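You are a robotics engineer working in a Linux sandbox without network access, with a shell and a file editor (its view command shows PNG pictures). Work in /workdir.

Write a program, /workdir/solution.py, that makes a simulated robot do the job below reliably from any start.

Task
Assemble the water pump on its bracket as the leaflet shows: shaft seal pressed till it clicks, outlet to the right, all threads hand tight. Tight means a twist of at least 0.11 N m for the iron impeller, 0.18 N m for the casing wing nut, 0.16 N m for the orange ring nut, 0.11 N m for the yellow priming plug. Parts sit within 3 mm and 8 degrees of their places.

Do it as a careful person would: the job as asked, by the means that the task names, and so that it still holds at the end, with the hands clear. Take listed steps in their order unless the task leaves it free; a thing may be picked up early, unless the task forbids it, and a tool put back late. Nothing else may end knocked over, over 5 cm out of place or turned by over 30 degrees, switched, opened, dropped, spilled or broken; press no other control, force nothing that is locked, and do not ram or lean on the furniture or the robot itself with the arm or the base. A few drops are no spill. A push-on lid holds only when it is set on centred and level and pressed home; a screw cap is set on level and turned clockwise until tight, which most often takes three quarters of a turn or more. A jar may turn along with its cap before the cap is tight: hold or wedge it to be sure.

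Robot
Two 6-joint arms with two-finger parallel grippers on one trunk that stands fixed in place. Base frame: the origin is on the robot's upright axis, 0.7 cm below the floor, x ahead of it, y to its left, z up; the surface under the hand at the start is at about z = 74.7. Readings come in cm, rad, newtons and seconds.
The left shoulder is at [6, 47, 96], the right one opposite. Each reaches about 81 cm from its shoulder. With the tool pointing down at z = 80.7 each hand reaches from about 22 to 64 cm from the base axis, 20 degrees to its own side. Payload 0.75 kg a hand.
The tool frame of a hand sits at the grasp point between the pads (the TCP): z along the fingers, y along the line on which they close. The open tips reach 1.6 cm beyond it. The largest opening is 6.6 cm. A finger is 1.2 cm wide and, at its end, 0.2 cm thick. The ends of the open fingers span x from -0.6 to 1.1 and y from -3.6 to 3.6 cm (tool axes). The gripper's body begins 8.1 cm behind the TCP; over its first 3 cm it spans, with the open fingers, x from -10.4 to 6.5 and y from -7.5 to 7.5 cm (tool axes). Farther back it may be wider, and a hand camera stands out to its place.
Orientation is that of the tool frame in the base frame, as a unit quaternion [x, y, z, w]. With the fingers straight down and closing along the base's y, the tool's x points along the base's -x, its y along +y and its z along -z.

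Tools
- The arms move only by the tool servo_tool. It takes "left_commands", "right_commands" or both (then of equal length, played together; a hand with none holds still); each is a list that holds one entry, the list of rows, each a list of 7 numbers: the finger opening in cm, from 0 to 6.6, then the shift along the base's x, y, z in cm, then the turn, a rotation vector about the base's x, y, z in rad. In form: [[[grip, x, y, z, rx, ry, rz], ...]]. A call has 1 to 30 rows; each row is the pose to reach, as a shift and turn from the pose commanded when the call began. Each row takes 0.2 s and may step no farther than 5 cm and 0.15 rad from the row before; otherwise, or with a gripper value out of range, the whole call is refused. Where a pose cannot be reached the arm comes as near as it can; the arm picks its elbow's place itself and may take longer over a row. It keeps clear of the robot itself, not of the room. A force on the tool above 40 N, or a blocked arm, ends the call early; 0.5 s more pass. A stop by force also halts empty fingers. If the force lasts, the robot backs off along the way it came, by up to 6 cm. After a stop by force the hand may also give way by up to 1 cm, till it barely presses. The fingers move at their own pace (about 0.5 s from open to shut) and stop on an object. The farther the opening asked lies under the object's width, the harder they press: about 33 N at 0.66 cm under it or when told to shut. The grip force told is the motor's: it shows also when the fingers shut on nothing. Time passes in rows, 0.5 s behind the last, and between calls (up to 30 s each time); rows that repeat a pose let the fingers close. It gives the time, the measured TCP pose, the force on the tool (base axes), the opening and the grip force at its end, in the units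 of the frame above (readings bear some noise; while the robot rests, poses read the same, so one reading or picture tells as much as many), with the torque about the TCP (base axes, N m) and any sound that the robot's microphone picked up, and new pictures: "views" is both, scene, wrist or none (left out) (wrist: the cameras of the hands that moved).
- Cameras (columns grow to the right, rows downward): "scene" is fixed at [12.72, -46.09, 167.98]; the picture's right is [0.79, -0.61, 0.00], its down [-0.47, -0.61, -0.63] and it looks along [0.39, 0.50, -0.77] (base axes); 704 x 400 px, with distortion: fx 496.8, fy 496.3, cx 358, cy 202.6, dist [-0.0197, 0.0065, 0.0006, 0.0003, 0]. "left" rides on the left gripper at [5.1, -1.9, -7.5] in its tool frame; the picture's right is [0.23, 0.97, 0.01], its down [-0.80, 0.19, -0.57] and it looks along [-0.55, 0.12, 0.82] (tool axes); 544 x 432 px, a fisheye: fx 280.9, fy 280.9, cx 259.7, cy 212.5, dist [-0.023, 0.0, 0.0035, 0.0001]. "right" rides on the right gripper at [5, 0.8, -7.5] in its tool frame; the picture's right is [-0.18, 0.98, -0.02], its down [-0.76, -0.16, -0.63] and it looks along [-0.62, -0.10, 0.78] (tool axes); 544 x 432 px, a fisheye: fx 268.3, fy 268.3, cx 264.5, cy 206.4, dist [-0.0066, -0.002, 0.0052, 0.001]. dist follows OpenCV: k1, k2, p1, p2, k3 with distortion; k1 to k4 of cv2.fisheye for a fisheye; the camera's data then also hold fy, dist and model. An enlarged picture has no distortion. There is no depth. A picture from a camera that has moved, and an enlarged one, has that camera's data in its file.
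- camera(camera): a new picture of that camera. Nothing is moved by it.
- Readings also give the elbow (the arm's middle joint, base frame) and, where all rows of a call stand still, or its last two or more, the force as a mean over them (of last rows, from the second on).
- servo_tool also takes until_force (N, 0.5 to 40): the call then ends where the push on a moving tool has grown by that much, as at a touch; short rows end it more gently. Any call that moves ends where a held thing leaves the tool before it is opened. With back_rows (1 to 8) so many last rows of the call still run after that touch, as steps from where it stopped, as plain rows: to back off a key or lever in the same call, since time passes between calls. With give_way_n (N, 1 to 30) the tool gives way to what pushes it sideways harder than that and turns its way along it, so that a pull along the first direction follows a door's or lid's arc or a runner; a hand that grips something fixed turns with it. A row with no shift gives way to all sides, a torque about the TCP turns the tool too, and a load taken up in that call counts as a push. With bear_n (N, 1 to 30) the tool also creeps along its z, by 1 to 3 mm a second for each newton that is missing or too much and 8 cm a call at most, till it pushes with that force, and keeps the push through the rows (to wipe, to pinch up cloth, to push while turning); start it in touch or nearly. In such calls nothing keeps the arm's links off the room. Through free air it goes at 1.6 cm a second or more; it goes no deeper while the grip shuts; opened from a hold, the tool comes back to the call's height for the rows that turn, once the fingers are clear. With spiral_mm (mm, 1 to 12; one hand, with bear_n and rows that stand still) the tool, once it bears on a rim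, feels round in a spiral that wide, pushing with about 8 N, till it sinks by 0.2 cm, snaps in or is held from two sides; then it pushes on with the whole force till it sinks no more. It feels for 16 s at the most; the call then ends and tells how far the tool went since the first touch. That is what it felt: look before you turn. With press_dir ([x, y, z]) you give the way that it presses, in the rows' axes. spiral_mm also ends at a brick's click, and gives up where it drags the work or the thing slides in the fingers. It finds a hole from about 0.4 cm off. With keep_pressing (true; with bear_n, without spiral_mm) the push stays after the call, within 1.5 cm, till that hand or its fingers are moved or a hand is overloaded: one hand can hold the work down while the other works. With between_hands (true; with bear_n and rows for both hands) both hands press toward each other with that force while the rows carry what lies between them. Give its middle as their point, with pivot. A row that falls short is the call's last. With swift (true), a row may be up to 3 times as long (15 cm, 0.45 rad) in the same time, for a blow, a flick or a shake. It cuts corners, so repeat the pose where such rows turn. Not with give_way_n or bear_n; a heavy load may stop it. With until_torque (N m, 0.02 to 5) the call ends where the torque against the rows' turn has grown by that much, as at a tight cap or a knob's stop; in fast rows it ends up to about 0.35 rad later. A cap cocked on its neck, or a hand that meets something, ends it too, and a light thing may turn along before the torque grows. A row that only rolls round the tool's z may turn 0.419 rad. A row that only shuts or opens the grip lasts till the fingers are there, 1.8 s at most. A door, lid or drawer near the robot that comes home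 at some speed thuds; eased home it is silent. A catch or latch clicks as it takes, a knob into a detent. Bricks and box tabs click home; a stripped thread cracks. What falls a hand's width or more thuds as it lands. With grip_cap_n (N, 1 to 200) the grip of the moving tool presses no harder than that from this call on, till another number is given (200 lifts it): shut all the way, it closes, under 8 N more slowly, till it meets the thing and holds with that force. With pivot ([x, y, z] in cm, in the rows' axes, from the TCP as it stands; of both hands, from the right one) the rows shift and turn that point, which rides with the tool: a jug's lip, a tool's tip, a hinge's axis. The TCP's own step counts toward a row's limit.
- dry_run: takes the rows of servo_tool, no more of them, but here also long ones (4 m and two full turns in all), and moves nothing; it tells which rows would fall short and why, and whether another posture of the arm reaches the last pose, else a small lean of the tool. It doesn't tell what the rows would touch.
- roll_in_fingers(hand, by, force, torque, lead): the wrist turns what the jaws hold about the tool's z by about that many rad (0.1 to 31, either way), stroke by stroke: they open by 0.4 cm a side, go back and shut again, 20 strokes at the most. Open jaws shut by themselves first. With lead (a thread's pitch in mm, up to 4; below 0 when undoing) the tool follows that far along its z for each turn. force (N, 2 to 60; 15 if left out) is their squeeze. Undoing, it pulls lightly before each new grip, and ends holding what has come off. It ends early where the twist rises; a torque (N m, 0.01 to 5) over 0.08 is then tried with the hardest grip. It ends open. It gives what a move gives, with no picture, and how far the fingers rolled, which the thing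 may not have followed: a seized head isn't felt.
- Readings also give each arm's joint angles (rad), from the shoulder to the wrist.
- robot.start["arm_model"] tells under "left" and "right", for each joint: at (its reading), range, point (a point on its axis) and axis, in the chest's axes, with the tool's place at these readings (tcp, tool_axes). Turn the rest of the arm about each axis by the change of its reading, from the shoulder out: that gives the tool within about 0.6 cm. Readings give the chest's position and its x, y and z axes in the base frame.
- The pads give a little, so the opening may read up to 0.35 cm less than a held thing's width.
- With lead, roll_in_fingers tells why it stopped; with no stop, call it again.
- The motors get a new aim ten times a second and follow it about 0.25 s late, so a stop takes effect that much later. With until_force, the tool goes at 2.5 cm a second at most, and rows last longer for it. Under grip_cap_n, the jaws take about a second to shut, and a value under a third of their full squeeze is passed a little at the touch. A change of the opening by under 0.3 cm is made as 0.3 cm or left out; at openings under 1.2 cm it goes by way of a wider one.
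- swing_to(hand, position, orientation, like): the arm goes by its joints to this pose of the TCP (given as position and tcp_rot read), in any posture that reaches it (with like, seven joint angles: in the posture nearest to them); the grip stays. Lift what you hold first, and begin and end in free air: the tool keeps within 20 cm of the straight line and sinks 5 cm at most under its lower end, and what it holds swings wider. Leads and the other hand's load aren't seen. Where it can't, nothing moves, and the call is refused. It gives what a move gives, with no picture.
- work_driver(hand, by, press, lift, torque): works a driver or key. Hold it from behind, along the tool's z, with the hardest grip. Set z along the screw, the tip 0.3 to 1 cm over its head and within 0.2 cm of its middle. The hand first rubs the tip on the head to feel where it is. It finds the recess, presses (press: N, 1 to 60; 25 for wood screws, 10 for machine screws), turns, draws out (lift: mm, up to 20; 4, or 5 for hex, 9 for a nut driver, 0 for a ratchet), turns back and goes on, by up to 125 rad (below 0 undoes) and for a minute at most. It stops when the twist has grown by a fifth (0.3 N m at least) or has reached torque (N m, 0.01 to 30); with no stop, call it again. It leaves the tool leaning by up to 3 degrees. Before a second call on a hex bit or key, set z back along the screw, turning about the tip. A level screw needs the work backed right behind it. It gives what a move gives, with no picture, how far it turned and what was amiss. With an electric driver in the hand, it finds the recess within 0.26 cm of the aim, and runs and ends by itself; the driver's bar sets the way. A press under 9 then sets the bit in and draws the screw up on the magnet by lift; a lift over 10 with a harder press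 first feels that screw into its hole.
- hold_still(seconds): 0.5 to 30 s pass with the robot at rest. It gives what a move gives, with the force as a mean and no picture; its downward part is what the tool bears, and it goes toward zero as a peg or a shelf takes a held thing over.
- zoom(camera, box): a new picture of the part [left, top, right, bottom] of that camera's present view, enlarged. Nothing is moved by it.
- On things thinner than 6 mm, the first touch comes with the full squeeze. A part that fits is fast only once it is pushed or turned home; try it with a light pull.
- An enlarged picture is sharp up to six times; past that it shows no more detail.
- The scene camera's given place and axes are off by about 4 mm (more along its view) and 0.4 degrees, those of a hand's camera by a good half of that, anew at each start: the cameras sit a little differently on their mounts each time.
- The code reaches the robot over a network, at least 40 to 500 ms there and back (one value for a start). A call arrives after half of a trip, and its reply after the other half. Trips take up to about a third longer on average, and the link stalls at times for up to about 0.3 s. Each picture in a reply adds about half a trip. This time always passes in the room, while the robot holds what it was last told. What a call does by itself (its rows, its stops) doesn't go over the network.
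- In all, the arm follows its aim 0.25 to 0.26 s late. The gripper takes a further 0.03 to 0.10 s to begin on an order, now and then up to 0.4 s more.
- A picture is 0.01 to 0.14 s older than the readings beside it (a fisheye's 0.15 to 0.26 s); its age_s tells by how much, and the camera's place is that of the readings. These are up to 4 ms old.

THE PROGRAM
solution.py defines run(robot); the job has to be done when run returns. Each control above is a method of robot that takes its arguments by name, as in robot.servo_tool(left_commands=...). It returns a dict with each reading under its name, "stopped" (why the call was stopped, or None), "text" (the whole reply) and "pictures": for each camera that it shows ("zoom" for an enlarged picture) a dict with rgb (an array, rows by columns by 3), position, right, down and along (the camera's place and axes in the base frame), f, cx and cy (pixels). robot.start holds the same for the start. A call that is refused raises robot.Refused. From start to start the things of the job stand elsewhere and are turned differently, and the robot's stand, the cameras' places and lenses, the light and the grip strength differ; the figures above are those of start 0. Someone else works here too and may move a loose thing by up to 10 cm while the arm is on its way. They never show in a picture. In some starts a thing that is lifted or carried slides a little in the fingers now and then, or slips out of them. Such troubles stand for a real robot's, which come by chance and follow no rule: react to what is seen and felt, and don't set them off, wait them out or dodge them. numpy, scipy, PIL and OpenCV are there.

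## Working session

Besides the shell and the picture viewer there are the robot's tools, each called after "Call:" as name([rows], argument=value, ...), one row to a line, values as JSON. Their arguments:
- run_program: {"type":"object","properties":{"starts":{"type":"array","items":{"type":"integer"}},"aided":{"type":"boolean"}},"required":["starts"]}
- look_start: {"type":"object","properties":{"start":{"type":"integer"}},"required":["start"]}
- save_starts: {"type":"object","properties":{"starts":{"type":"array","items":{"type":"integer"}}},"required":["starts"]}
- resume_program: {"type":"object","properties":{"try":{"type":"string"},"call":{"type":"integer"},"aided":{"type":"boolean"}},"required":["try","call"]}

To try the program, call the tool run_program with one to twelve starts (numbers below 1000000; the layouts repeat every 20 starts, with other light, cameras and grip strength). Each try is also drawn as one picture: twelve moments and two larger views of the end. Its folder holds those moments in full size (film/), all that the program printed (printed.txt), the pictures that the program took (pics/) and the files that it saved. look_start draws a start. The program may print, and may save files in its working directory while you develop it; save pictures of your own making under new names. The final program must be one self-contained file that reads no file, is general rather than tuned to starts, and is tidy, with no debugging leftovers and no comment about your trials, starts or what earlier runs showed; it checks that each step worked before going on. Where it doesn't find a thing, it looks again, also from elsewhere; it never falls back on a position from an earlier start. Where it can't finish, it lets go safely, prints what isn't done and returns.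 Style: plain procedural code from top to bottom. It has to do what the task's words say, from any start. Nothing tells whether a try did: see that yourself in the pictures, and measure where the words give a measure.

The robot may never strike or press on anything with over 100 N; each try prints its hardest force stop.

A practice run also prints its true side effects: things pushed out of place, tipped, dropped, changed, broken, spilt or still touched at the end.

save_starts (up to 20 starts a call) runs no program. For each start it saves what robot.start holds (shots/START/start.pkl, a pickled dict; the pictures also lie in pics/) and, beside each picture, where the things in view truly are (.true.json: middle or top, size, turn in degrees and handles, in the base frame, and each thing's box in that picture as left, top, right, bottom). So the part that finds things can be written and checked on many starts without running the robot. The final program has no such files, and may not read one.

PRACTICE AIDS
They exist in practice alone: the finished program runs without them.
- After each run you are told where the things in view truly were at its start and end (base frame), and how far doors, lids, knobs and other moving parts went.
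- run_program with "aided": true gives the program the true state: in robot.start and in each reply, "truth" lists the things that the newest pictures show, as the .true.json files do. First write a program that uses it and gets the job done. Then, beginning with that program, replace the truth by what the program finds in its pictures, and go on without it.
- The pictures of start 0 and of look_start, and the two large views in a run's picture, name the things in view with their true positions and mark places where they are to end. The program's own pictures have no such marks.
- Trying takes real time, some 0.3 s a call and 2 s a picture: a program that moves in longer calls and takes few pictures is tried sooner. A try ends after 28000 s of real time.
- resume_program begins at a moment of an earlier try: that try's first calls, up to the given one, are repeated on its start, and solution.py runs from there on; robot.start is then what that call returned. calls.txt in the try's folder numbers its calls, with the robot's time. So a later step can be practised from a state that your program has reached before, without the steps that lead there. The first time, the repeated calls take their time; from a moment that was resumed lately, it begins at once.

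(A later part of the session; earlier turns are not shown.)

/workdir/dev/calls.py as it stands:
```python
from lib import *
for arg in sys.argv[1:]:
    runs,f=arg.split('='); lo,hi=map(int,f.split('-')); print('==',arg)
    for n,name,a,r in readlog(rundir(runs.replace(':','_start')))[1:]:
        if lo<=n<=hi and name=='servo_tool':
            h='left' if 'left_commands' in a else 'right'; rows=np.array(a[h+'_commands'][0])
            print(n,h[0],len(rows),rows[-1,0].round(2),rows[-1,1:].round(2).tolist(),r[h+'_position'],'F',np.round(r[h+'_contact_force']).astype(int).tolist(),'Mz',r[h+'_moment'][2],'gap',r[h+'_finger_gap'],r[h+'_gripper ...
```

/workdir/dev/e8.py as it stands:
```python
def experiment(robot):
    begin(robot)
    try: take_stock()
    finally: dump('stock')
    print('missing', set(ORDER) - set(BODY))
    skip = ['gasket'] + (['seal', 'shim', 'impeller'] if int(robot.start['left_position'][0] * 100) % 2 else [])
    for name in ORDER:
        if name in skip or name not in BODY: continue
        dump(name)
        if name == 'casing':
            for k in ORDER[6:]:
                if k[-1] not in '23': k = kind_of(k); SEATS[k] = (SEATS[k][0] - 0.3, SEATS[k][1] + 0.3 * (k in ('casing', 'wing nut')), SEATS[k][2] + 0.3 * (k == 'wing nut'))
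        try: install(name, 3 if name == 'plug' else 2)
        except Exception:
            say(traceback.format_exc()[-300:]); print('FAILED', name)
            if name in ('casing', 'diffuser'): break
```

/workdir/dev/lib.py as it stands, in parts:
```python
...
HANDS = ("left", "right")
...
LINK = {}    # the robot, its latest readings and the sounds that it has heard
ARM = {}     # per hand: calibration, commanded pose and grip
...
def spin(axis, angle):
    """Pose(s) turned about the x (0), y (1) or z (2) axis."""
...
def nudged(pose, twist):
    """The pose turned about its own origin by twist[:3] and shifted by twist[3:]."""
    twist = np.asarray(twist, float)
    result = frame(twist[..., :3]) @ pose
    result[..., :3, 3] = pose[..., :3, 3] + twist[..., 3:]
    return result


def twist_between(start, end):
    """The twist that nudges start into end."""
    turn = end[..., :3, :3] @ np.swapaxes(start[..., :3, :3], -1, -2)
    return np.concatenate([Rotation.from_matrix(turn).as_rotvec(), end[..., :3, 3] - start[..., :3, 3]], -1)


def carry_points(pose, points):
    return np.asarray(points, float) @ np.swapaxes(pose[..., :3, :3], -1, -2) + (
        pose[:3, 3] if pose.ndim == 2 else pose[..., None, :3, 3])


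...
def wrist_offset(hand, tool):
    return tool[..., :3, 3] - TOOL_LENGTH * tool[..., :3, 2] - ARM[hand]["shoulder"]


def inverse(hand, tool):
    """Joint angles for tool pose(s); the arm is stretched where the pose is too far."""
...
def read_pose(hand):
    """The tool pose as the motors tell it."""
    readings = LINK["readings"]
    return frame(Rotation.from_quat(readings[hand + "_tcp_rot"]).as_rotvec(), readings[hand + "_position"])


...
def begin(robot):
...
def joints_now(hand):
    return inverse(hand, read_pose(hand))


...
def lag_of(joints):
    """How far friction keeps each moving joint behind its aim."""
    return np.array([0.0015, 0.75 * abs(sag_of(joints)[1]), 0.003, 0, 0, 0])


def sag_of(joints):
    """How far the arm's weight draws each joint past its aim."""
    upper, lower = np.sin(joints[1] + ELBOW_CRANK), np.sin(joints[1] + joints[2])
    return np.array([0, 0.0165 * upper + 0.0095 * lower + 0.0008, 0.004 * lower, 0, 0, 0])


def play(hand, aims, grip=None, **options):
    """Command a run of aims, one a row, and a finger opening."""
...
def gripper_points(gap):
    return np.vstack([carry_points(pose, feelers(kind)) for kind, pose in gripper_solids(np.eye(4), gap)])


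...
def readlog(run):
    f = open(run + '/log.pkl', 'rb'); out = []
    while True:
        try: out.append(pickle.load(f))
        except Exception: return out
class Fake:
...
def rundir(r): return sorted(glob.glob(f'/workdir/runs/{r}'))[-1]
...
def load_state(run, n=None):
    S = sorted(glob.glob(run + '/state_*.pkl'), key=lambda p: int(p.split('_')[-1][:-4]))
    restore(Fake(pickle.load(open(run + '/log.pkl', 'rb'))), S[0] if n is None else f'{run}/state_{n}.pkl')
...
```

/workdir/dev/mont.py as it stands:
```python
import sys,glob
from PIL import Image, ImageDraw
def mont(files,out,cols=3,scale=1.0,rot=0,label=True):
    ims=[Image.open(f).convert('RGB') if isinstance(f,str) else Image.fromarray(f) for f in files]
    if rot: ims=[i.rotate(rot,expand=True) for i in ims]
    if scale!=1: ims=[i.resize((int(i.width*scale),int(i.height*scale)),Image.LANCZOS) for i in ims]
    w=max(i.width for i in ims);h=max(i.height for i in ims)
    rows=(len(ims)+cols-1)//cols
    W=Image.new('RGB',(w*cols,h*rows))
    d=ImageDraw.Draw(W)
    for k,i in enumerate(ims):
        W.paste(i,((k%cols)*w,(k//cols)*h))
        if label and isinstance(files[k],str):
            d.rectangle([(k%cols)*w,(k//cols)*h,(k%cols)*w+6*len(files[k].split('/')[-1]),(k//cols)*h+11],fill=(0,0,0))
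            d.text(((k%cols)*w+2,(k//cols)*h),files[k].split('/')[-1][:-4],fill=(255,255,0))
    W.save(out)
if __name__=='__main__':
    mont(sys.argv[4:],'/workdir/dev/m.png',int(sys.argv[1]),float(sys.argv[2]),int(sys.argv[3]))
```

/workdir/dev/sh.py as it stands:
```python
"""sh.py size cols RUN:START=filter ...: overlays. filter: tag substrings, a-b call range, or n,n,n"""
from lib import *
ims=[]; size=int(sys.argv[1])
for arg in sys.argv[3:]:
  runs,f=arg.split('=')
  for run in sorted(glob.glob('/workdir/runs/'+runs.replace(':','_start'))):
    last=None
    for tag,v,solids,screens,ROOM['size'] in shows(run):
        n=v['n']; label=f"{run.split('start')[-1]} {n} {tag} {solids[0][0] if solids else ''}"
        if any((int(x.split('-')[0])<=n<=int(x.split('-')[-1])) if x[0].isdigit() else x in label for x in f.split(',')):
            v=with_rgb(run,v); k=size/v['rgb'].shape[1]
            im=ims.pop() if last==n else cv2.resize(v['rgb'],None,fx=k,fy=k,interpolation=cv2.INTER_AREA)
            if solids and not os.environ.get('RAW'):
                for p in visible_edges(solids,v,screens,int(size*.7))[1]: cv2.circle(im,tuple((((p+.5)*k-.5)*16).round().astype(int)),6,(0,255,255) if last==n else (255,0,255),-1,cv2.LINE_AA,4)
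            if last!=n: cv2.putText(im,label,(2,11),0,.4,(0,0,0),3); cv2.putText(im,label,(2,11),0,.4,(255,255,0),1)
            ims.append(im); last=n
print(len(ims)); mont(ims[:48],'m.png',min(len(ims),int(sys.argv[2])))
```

View /workdir/dev/m.png

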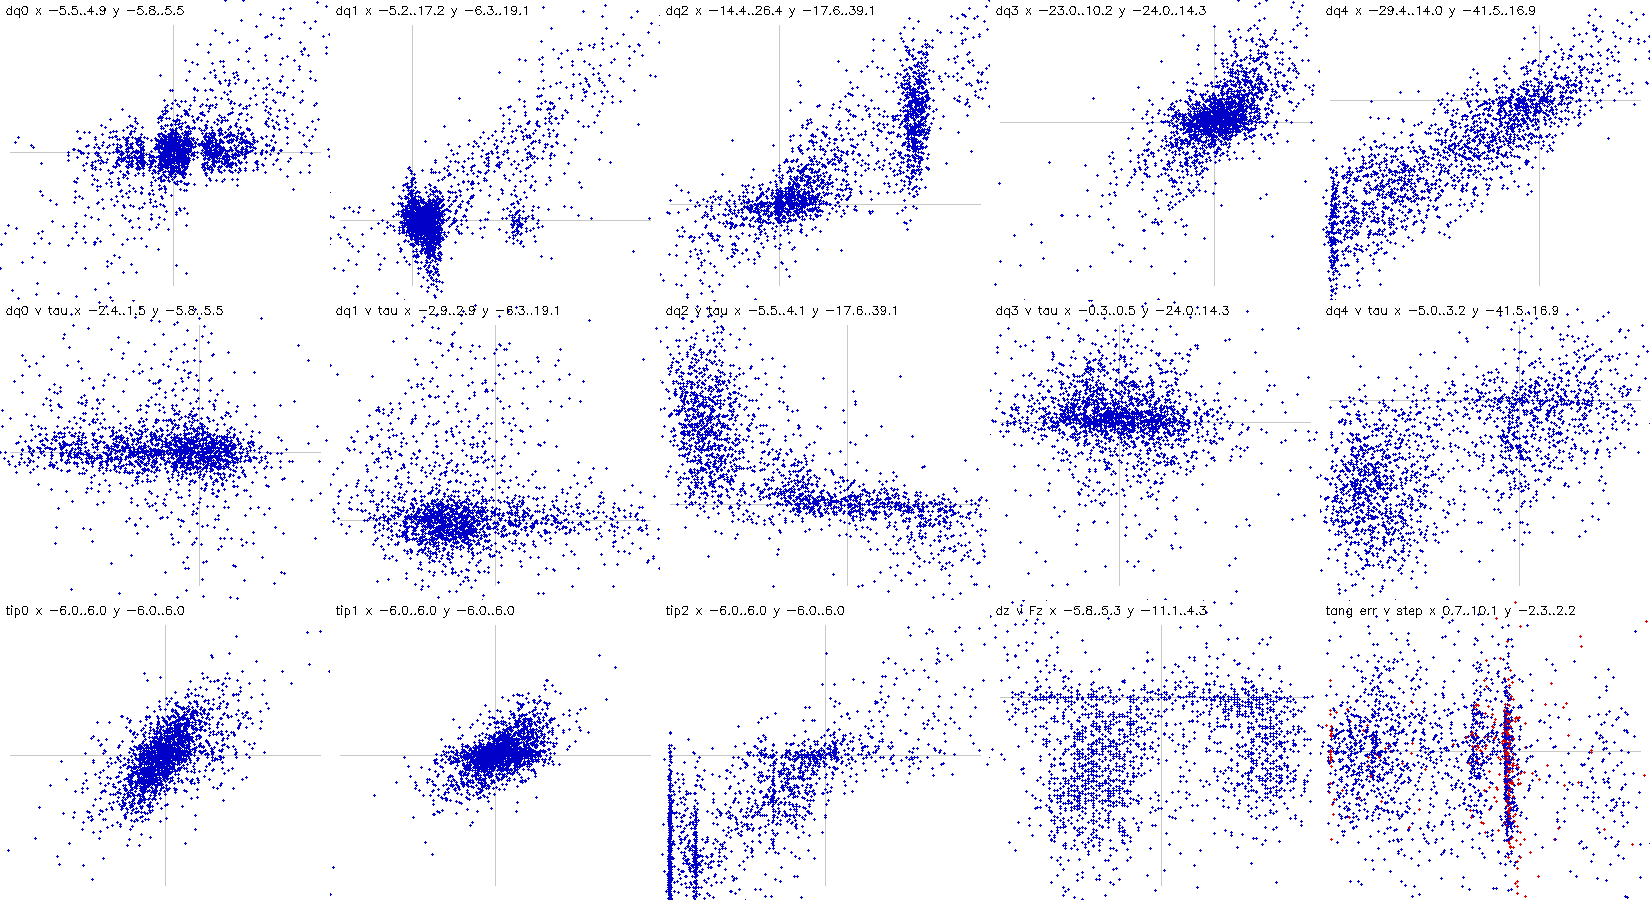

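```bash
cd /workdir/dev; ./lg 018:1 'sight|grip|gap|watch|insp' 283-454 110; ./lg 018:4 'sight|twist|TORQ|!!' 1571-1667 130; ./lg 018:4 'sight|insp' 1726-1887 110; ./lg 018:2 'SETB|plan|!!' 1916-2617 90; python3 sh.py 250 7 018:4=1584,1729,1631,990-995 018:1=436-454 018:2=2604-2617 018:0=1917-1925; python3 - <<'EOF'
from lib import *
run=rundir('018_start0'); load_state(run)
for n,name,a,r in readlog(run)[1:]:
    if n in (299,301,315):
        LINK['readings']=r; P=carry_points(read_pose('left'),gripper_points(5.4)); Q=P[P[:,0]<19]; print(n, read_pose('left')[:3,3], joints_now('left'), Q[Q[:,2].argmin()], P[P[:,0].argmin()], wrist_offset('left',read_pose('left'))+ARM['left']['shoulder'])
EOF
```

```text
== 018_start1
283 sight seal [.33 .4 0 -.06 .01 .28] .02
286 sight shim [-.1 .12 0 .67 .09 -2.13] .09
296 sight shim [-.08 -.04 0 -.31 -.19 1. ] -.00
303 at grip .27 [-1.02 -.89 -1.21]
304 gap 2.04 2.21 27.60
306 watch [1.36 .11 -.28 -2.66 1.01 .04] .68
312 inspect shim [46.15 -6.22 7.45] tilt 9.90 -.57
434 inspect shim [50.69 -9.6 1.08] tilt .17 .11
436 sight shim [.21 -.32 0 .81 .24 -1.39] .09
441 sight shim [-.26 .3 0 -.19 -.2 .46] .05
448 at grip .60 [-1.79 -.18 -4.48]
449 gap .00 2.21 21.00
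454 inspect shim [50.7 -9.61 1.05] tilt .04 .12
== 018_start4
1581 twist right 180.00 lean .00 err [1.1 -.8 .6 1.8 1.6 11.7] Fz 1.00 Mz .07 gap .00
1584 sight wing nut 3 [.78 1.19 -65.59 -2.61 -.49 -1.5 ] -.25
1591 sight wing nut 3 [-.05 .43 .08 .17 .52 -.49] .20
1596 sight wing nut 3 [-.06 -.05 -.18 .29 .09 -.46] .16
1608 !! (right hand): the held thing left the tool
1628 twist right 100.00 lean 66.46 err [-3.2 1.6 32.2 -6.3 -20.7 -6.9] Fz -.70 Mz -.13 gap .00
1631 sight wing nut 3 [1.54 2.68 -46.79 -5.18 -1.37 .27] -.73
1634 !! right hand (row 15: joint 6 at its end (1 is at the shoulder); short by .5
1636 sight washer [-.21 .35 0 -3.91 -.59 -1.2 ] -.01
1637 !! right hand (row 1: joint 4, 6 at its end (1 is at the shoulder); short by .
1641 sight washer [-.04 .49 0 .63 .36 -.26] -.16
1652 !! right hand (row 8: joint 4, 6 at its end (1 is at the shoulder); short by 2.
== 018_start4
1726 sight hose tail [-.34 .26 0 -.42 .17 -1.34] .11
1729 sight ring nut [2.47 2.07 .01 6.87 6.65 .23] -.61
1735 inspect ring nut [46.75 28.6 .45] tilt 7.87 -.61
1857 inspect ring nut [44.04 20.55 .23] tilt 1.00 .05
1860 sight ring nut [-.08 .6 0 .58 -.11 -.4 ] -.07
1865 sight ring nut [.12 .05 0 -.07 .2 0 ] -.05
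1887 inspect ring nut [33. .06 .21] tilt .95 -.07
== 018_start2
1924 !! (right hand): the held thing left the tool
1927 SETBACK the wing nut 3 is not where it was
2069 SETBACK the wing nut 3 is not to be seen
2071 plan washer ('right', True, ([.17, 0 ])) .16 
2114 plan plug ('right', False, ([30.02, 30.02])) 10.62 
2134 !! right hand (row 27: the arm would meet the robot's body; short by 1.7 cm an
2134 SETBACK the right arm was stopped on its way
2269 plan plug ('right', False, ([7.82, 7.82])) 6.00 
2297 plan plug ('right', True, ([49.98, 40.11])) 3.23 
2307 !! right hand (row 1: the arm would meet the robot's body; short by .5 cm and 
2358 SETBACK the plug is not where it was
2363 plan valve ('right', True, ([17.1 , 17.19])) .33 
2401 plan hose tail ('right', True, ([34.5 , 34.38])) 1.97 
2447 plan ring nut ('left', False, ([.91, 0 ])) 3.53 
2480 plan ring nut ('right', True, ([16.57, 17.19])) .51 
2612 SETBACK the ring nut is not where it was
11
299 [25.02 22.59 79.2 ] [-1.17  0.32  2.25  0.62  0.76 -2.18] [18.85 18.54 83.72] [13.94 19.12 97.31] [18.27 18.11 97.46]
301 [24.8  22.71 78.88] [-1.18  0.32  2.26  0.63  0.75 -2.2 ] [18.62 18.66 83.39] [13.69 19.23 96.97] [18.02 18.22 97.13]
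315 [24.77 22.7  78.86] [-1.18  0.32  2.26  0.63  0.75 -2.2 ] [18.58 18.67 83.37] [13.64 19.27 96.95] [17.97 18.26 97.11]
```

View /workdir/dev/m.png

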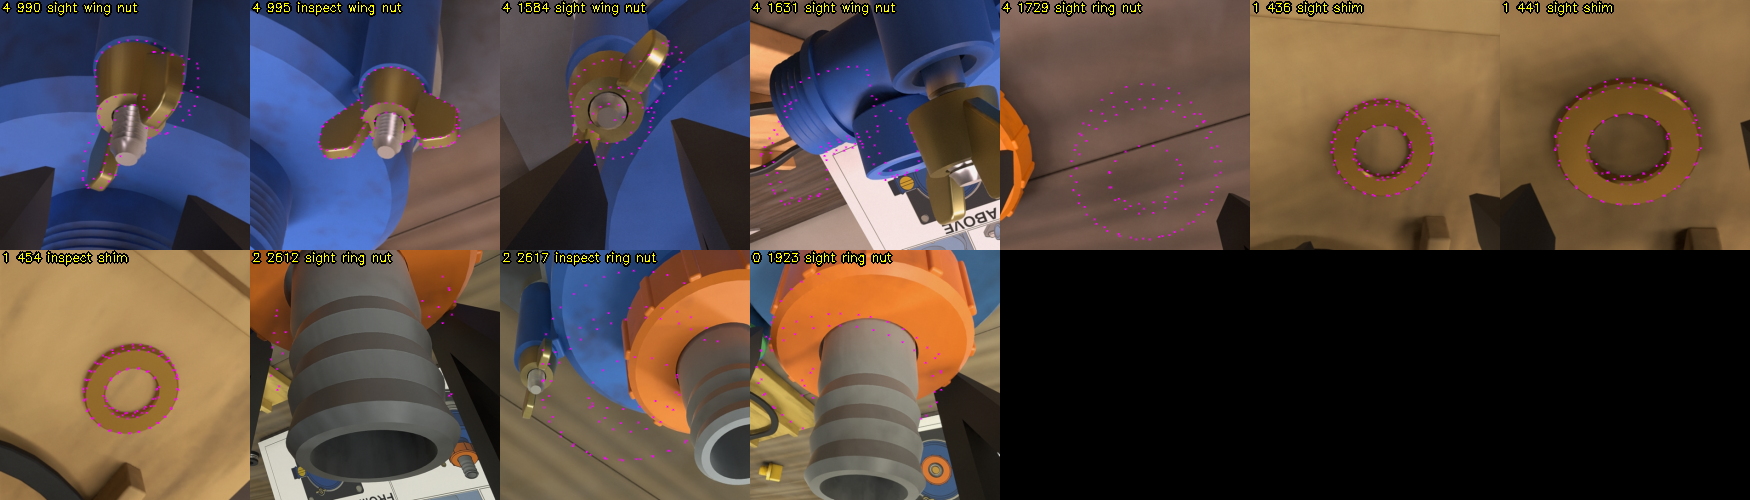

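```bash
cd /workdir/dev; python3 calls.py 018:4=1567-1581 | tr -d ',' | cut -c1-130; ./lg '018:*' strokes | grep -v == | cut -d' ' -f3- | tr '\n' ';'; cat > t.py <<'EOF'
from lib import *
np.set_printoptions(precision=1)
for s in (0,1,2,4):
  L=readlog(rundir(f'018_start{s}'))
  for hand in HANDS:
    begin(Fake(L[0])); aim=ARM[hand]['aim']; j=inverse(hand,aim); play=np.zeros(6); D=[]; synced=True
    for n,name,a,r in L[1:]:
        LINK['readings']=r if 'left_position' in r else LINK['readings']
        if name=='servo_tool' and hand+'_commands' in a:
            if "robot's body" in r['text'] and s==2:
                P=carry_points(read_pose(hand),gripper_points(1)); Q=P[(np.maximum(P[:,0]-18,0)**2+np.maximum(P[:,2]-83,0)**2).argmin()]; print(n,Q,end=';')
            if r['stopped'] or 'out of reach' in r['text']: synced=False
            if not synced: continue
            rows=np.array(a[hand+'_commands'][0]); A=nudged(aim,np.c_[rows[:,4:],rows[:,1:4]]); aim=A[-1]
            for q in inverse(hand,A): play=np.clip(play+(q-j)/np.maximum(lag_of(q),1e-3),-1,1); j=q
            e=twist_between(aim,read_pose(hand)); R=spin(2,-j[0])[:3,:3]; lever=norm((aim[:3,3]-ARM[hand]['shoulder'])[:2])
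            if len(rows)>3 and r[hand+'_gripper_force']<2: D.append([sag_of(j)[1]*lever,play[1],np.sin(j[1]+j[2]),play[2],play[0]*lever/50,*(R@e[3:]*10),*(R@e[:3]*1000)])
    D=np.array(D); X=np.c_[D[:,0],D[:,0]*D[:,1],D[:,2]*D[:,3],np.ones(len(D))]
    c=np.linalg.lstsq(X,D[:,7],rcond=None)[0]; X2=np.c_[D[:,4],np.ones(len(D))]; c2=np.linalg.lstsq(X2,D[:,6],rcond=None)[0]
    print('\n',s,hand,len(D),'z',c,'rms %.1f'%(D[:,7]-X@c).std(),'tang',c2,'%.1f'%(D[:,6]-X2@c2).std(),'rot mean',D[:,8:].mean(0),'sd',D[:,8:].std(0),end='')
EOF
python3 t.py
```

```text
== 018:4=1567-1581
1567 r 30 0.0 [0.14 -0.54 -0.01 0.2 0.06 -3.13] [45.93 -8.17 83.79] F [16 15 1] Mz 0.0 gap 1.15 32.9
1568 r 2 2.25 [0.0 0.0 0.0 0.0 0.0 0.0] [45.96 -8.12 83.79] F [4 4 -4] Mz 0.04 gap 2.25 0.1
1569 r 4 2.25 [0.29 -0.12 2.42 0.0 -0.01 -0.0] [45.96 -8.07 85.73] F [0 0 -8] Mz 0.01 gap 2.25 0.1
1571 r 30 2.23 [-0.54 0.66 -0.18 0.17 0.05 -2.56] [45.66 -7.51 85.98] F [4 4 -3] Mz 0.0 gap 2.25 0.2
1572 r 6 2.23 [-0.04 -0.32 -0.02 -0.04 -0.01 0.68] [45.54 -7.57 85.99] F [17 18 -2] Mz -0.02 gap 2.25 0.1
1573 r 1 2.23 [-0.04 -0.06 -0.6 0.0 -0.0 0.0] [45.55 -7.61 85.57] F [16 16 -2] Mz -0.03 gap 2.25 0.1
1574 r 1 2.23 [-0.06 -0.03 -0.6 0.0 -0.0 0.0] [45.44 -7.67 85.1] F [14 15 -1] Mz -0.01 gap 2.25 0.2
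1575 r 1 2.23 [0.04 0.02 -0.6 0.01 -0.0 -0.0] [45.54 -7.57 85.02] F [12 14 5] Mz 0.0 gap 2.28 0.0
1576 r 1 2.23 [-0.05 -0.05 -0.74 0.0 -0.0 -0.0] [45.55 -7.56 85.02] F [9 10 8] Mz -0.02 gap 2.29 1.7
1577 r 1 2.23 [-0.12 -0.13 -1.11 0.0 0.0 -0.0] [45.56 -7.54 85.02] F [3 4 17] Mz -0.04 gap 2.34 3.3
1578 r 1 2.23 [-0.16 -0.17 -1.16 -0.0 0.0 0.0] [45.57 -7.52 85.03] F [-1 1 26] Mz -0.06 gap 2.38 4.3
1579 r 1 2.23 [-0.21 -0.22 -1.21 -0.0 0.01 0.0] [45.56 -7.53 85.03] F [-1 0 37] Mz -0.14 gap 2.43 5.1
1580 r 2 0.0 [0.0 0.0 0.0 0.0 0.0 0.0] [46.34 -7.97 85.01] F [3 1 34] Mz -0.03 gap 0.0 24.9
1581 r 30 0.0 [1.32 0.46 3.72 0.19 0.07 -3.13] [46.34 -7.68 84.72] F [8 10 1] Mz 0.07 gap 0.0 24.5
[180 25.] least [180 -5.];[125. 150] least [60 80];[80 100] least [70 90];[160 20] least [150 20];[95. 40] least [20 -5.];[180 95.] least [180 40];[125. 95.] least [60 75.];[145. 10] least [135. 0];[85. 100] least [25. 35.];[-5. 130] least [-5. 65.];[60 180] least [0 180];[-5. 180] least [-5. 180];[50 150] least [40 140];[110 90] least [40 25.];[0 115.] least [-5. 45.];[75. 180] least [5. 180];[70 175.] least [0 65.];
 0 left 35 z [-11.3   6.7   1.5  -2.4] rms 1.6 tang [-0.9 -0.6] 1.2 rot mean [ 0.7 21.1 -1.5] sd [ 3.4 10.8  4.6]
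 0 right 145 z [-11.8   7.2   1.5  -3.9] rms 1.6 tang [-0.6  0.6] 1.1 rot mean [-1.2 37.1 -1.7] sd [ 8.8 16.7  4.8]
 1 left 95 z [-9.7  6.6  1.7 -3.5] rms 2.1 tang [-1.2 -0.1] 1.5 rot mean [-0.5 29.1 -2.6] sd [ 5.3 14.5  4.7]
 1 right 40 z [-10.3   6.    1.6  -3.5] rms 1.6 tang [-1.1  0.5] 1.3 rot mean [-1.7 22.8  0.9] sd [3.1 9.3 4.7]
 2 left 71 z [-11.3   6.3   1.5  -3.3] rms 1.4 tang [-0.6 -0.8] 1.3 rot mean [ 2.2 26.8 -0.3] sd [ 4.  11.4  4.6]2134 [17.3 -5.6 82.6];2307 [19.   1.8 83.9];2308 [19.   1.8 83.9];2309 [19.   1.8 83.9];2310 [19.   1.8 83.9];2311 [19.   1.8 83.9];2312 [19.   1.8 83.9];2313 [19.   1.8 83.9];
 2 right 157 z [-10.    6.5   1.6  -3.1] rms 1.3 tang [-0.6 -0.2] 1.1 rot mean [-1.6 40.6  0. ] sd [ 6.  16.9  3.8]
 4 left 59 z [-10.8   6.1   1.1  -3.9] rms 1.2 tang [-1.1 -0.2] 0.6 rot mean [ 1.5 22.5 -0.6] sd [3.9 9.3 5.4]
 4 right 59 z [-10.9   6.5   1.5  -2.7] rms 1.5 tang [-0.3  0.5] 0.9 rot mean [-0.2 23.8 -0.3] sd [ 3.9 10.3  4.6]
```

```bash
cd /workdir/dev; ls; wc -l src/*.py devtail.py e8.py; cat b build.sh
```

```text
__pycache__
b
ba.py
build.sh
calls.py
cam.py
devtail.py
e1.py
e2.py
e3.py
e4.py
e5.py
e6.py
e7.py
e8.py
ed.py
fiterr.py
fiterr2.py
kin.py
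lg
lib.py
m.png
m2.png
m3.png
mont.py
o0
o1
offline.py
par
sfm.py
sh.py
src
t.py
t1.py
t2.py
t3.py
t4.py
t5.py
t6.py
t7.py
t8.py
t9.py
t_br.py
t_cal.py
t_cal2.py
t_det.py
t_f2.py
t_fing.py
t_hull.py
t_p1.py
t_p2.py
t_p3.py
t_p4.py
t_servo.py
t_servo2.py
t_servo3.py
t_show.py
t_st.py
t_trim.py
trims.npy
tune.py
  253 src/10_geometry.py
  140 src/14_solids.py
   53 src/15_shapes.py
  224 src/20_motion.py
  155 src/25_fit.py
  162 src/30_calib.py
  186 src/35_find.py
   97 src/38_search.py
  106 src/40_plan.py
  148 src/45_handle.py
   71 src/50_screw.py
   81 src/60_job.py
   56 devtail.py
   16 e8.py
 1748 total
#!/bin/bash
/workdir/dev/build.sh dev/${1:-e1}.py
#!/bin/bash
# usage: build.sh [experiment file]  (no argument: final program)
cd /workdir
if [ -z "$1" ]; then cat dev/src/*.py > solution.py; else (echo 'import os; os.environ["OPENBLAS_NUM_THREADS"]="1"'; cat dev/src/*.py dev/devtail.py "$@") > solution.py; fi
(echo 'import os; os.environ["OPENBLAS_NUM_THREADS"]="1"'; cat dev/src/*.py dev/devtail.py dev/offline.py) > dev/lib.py
python3 -m py_compile solution.py
```

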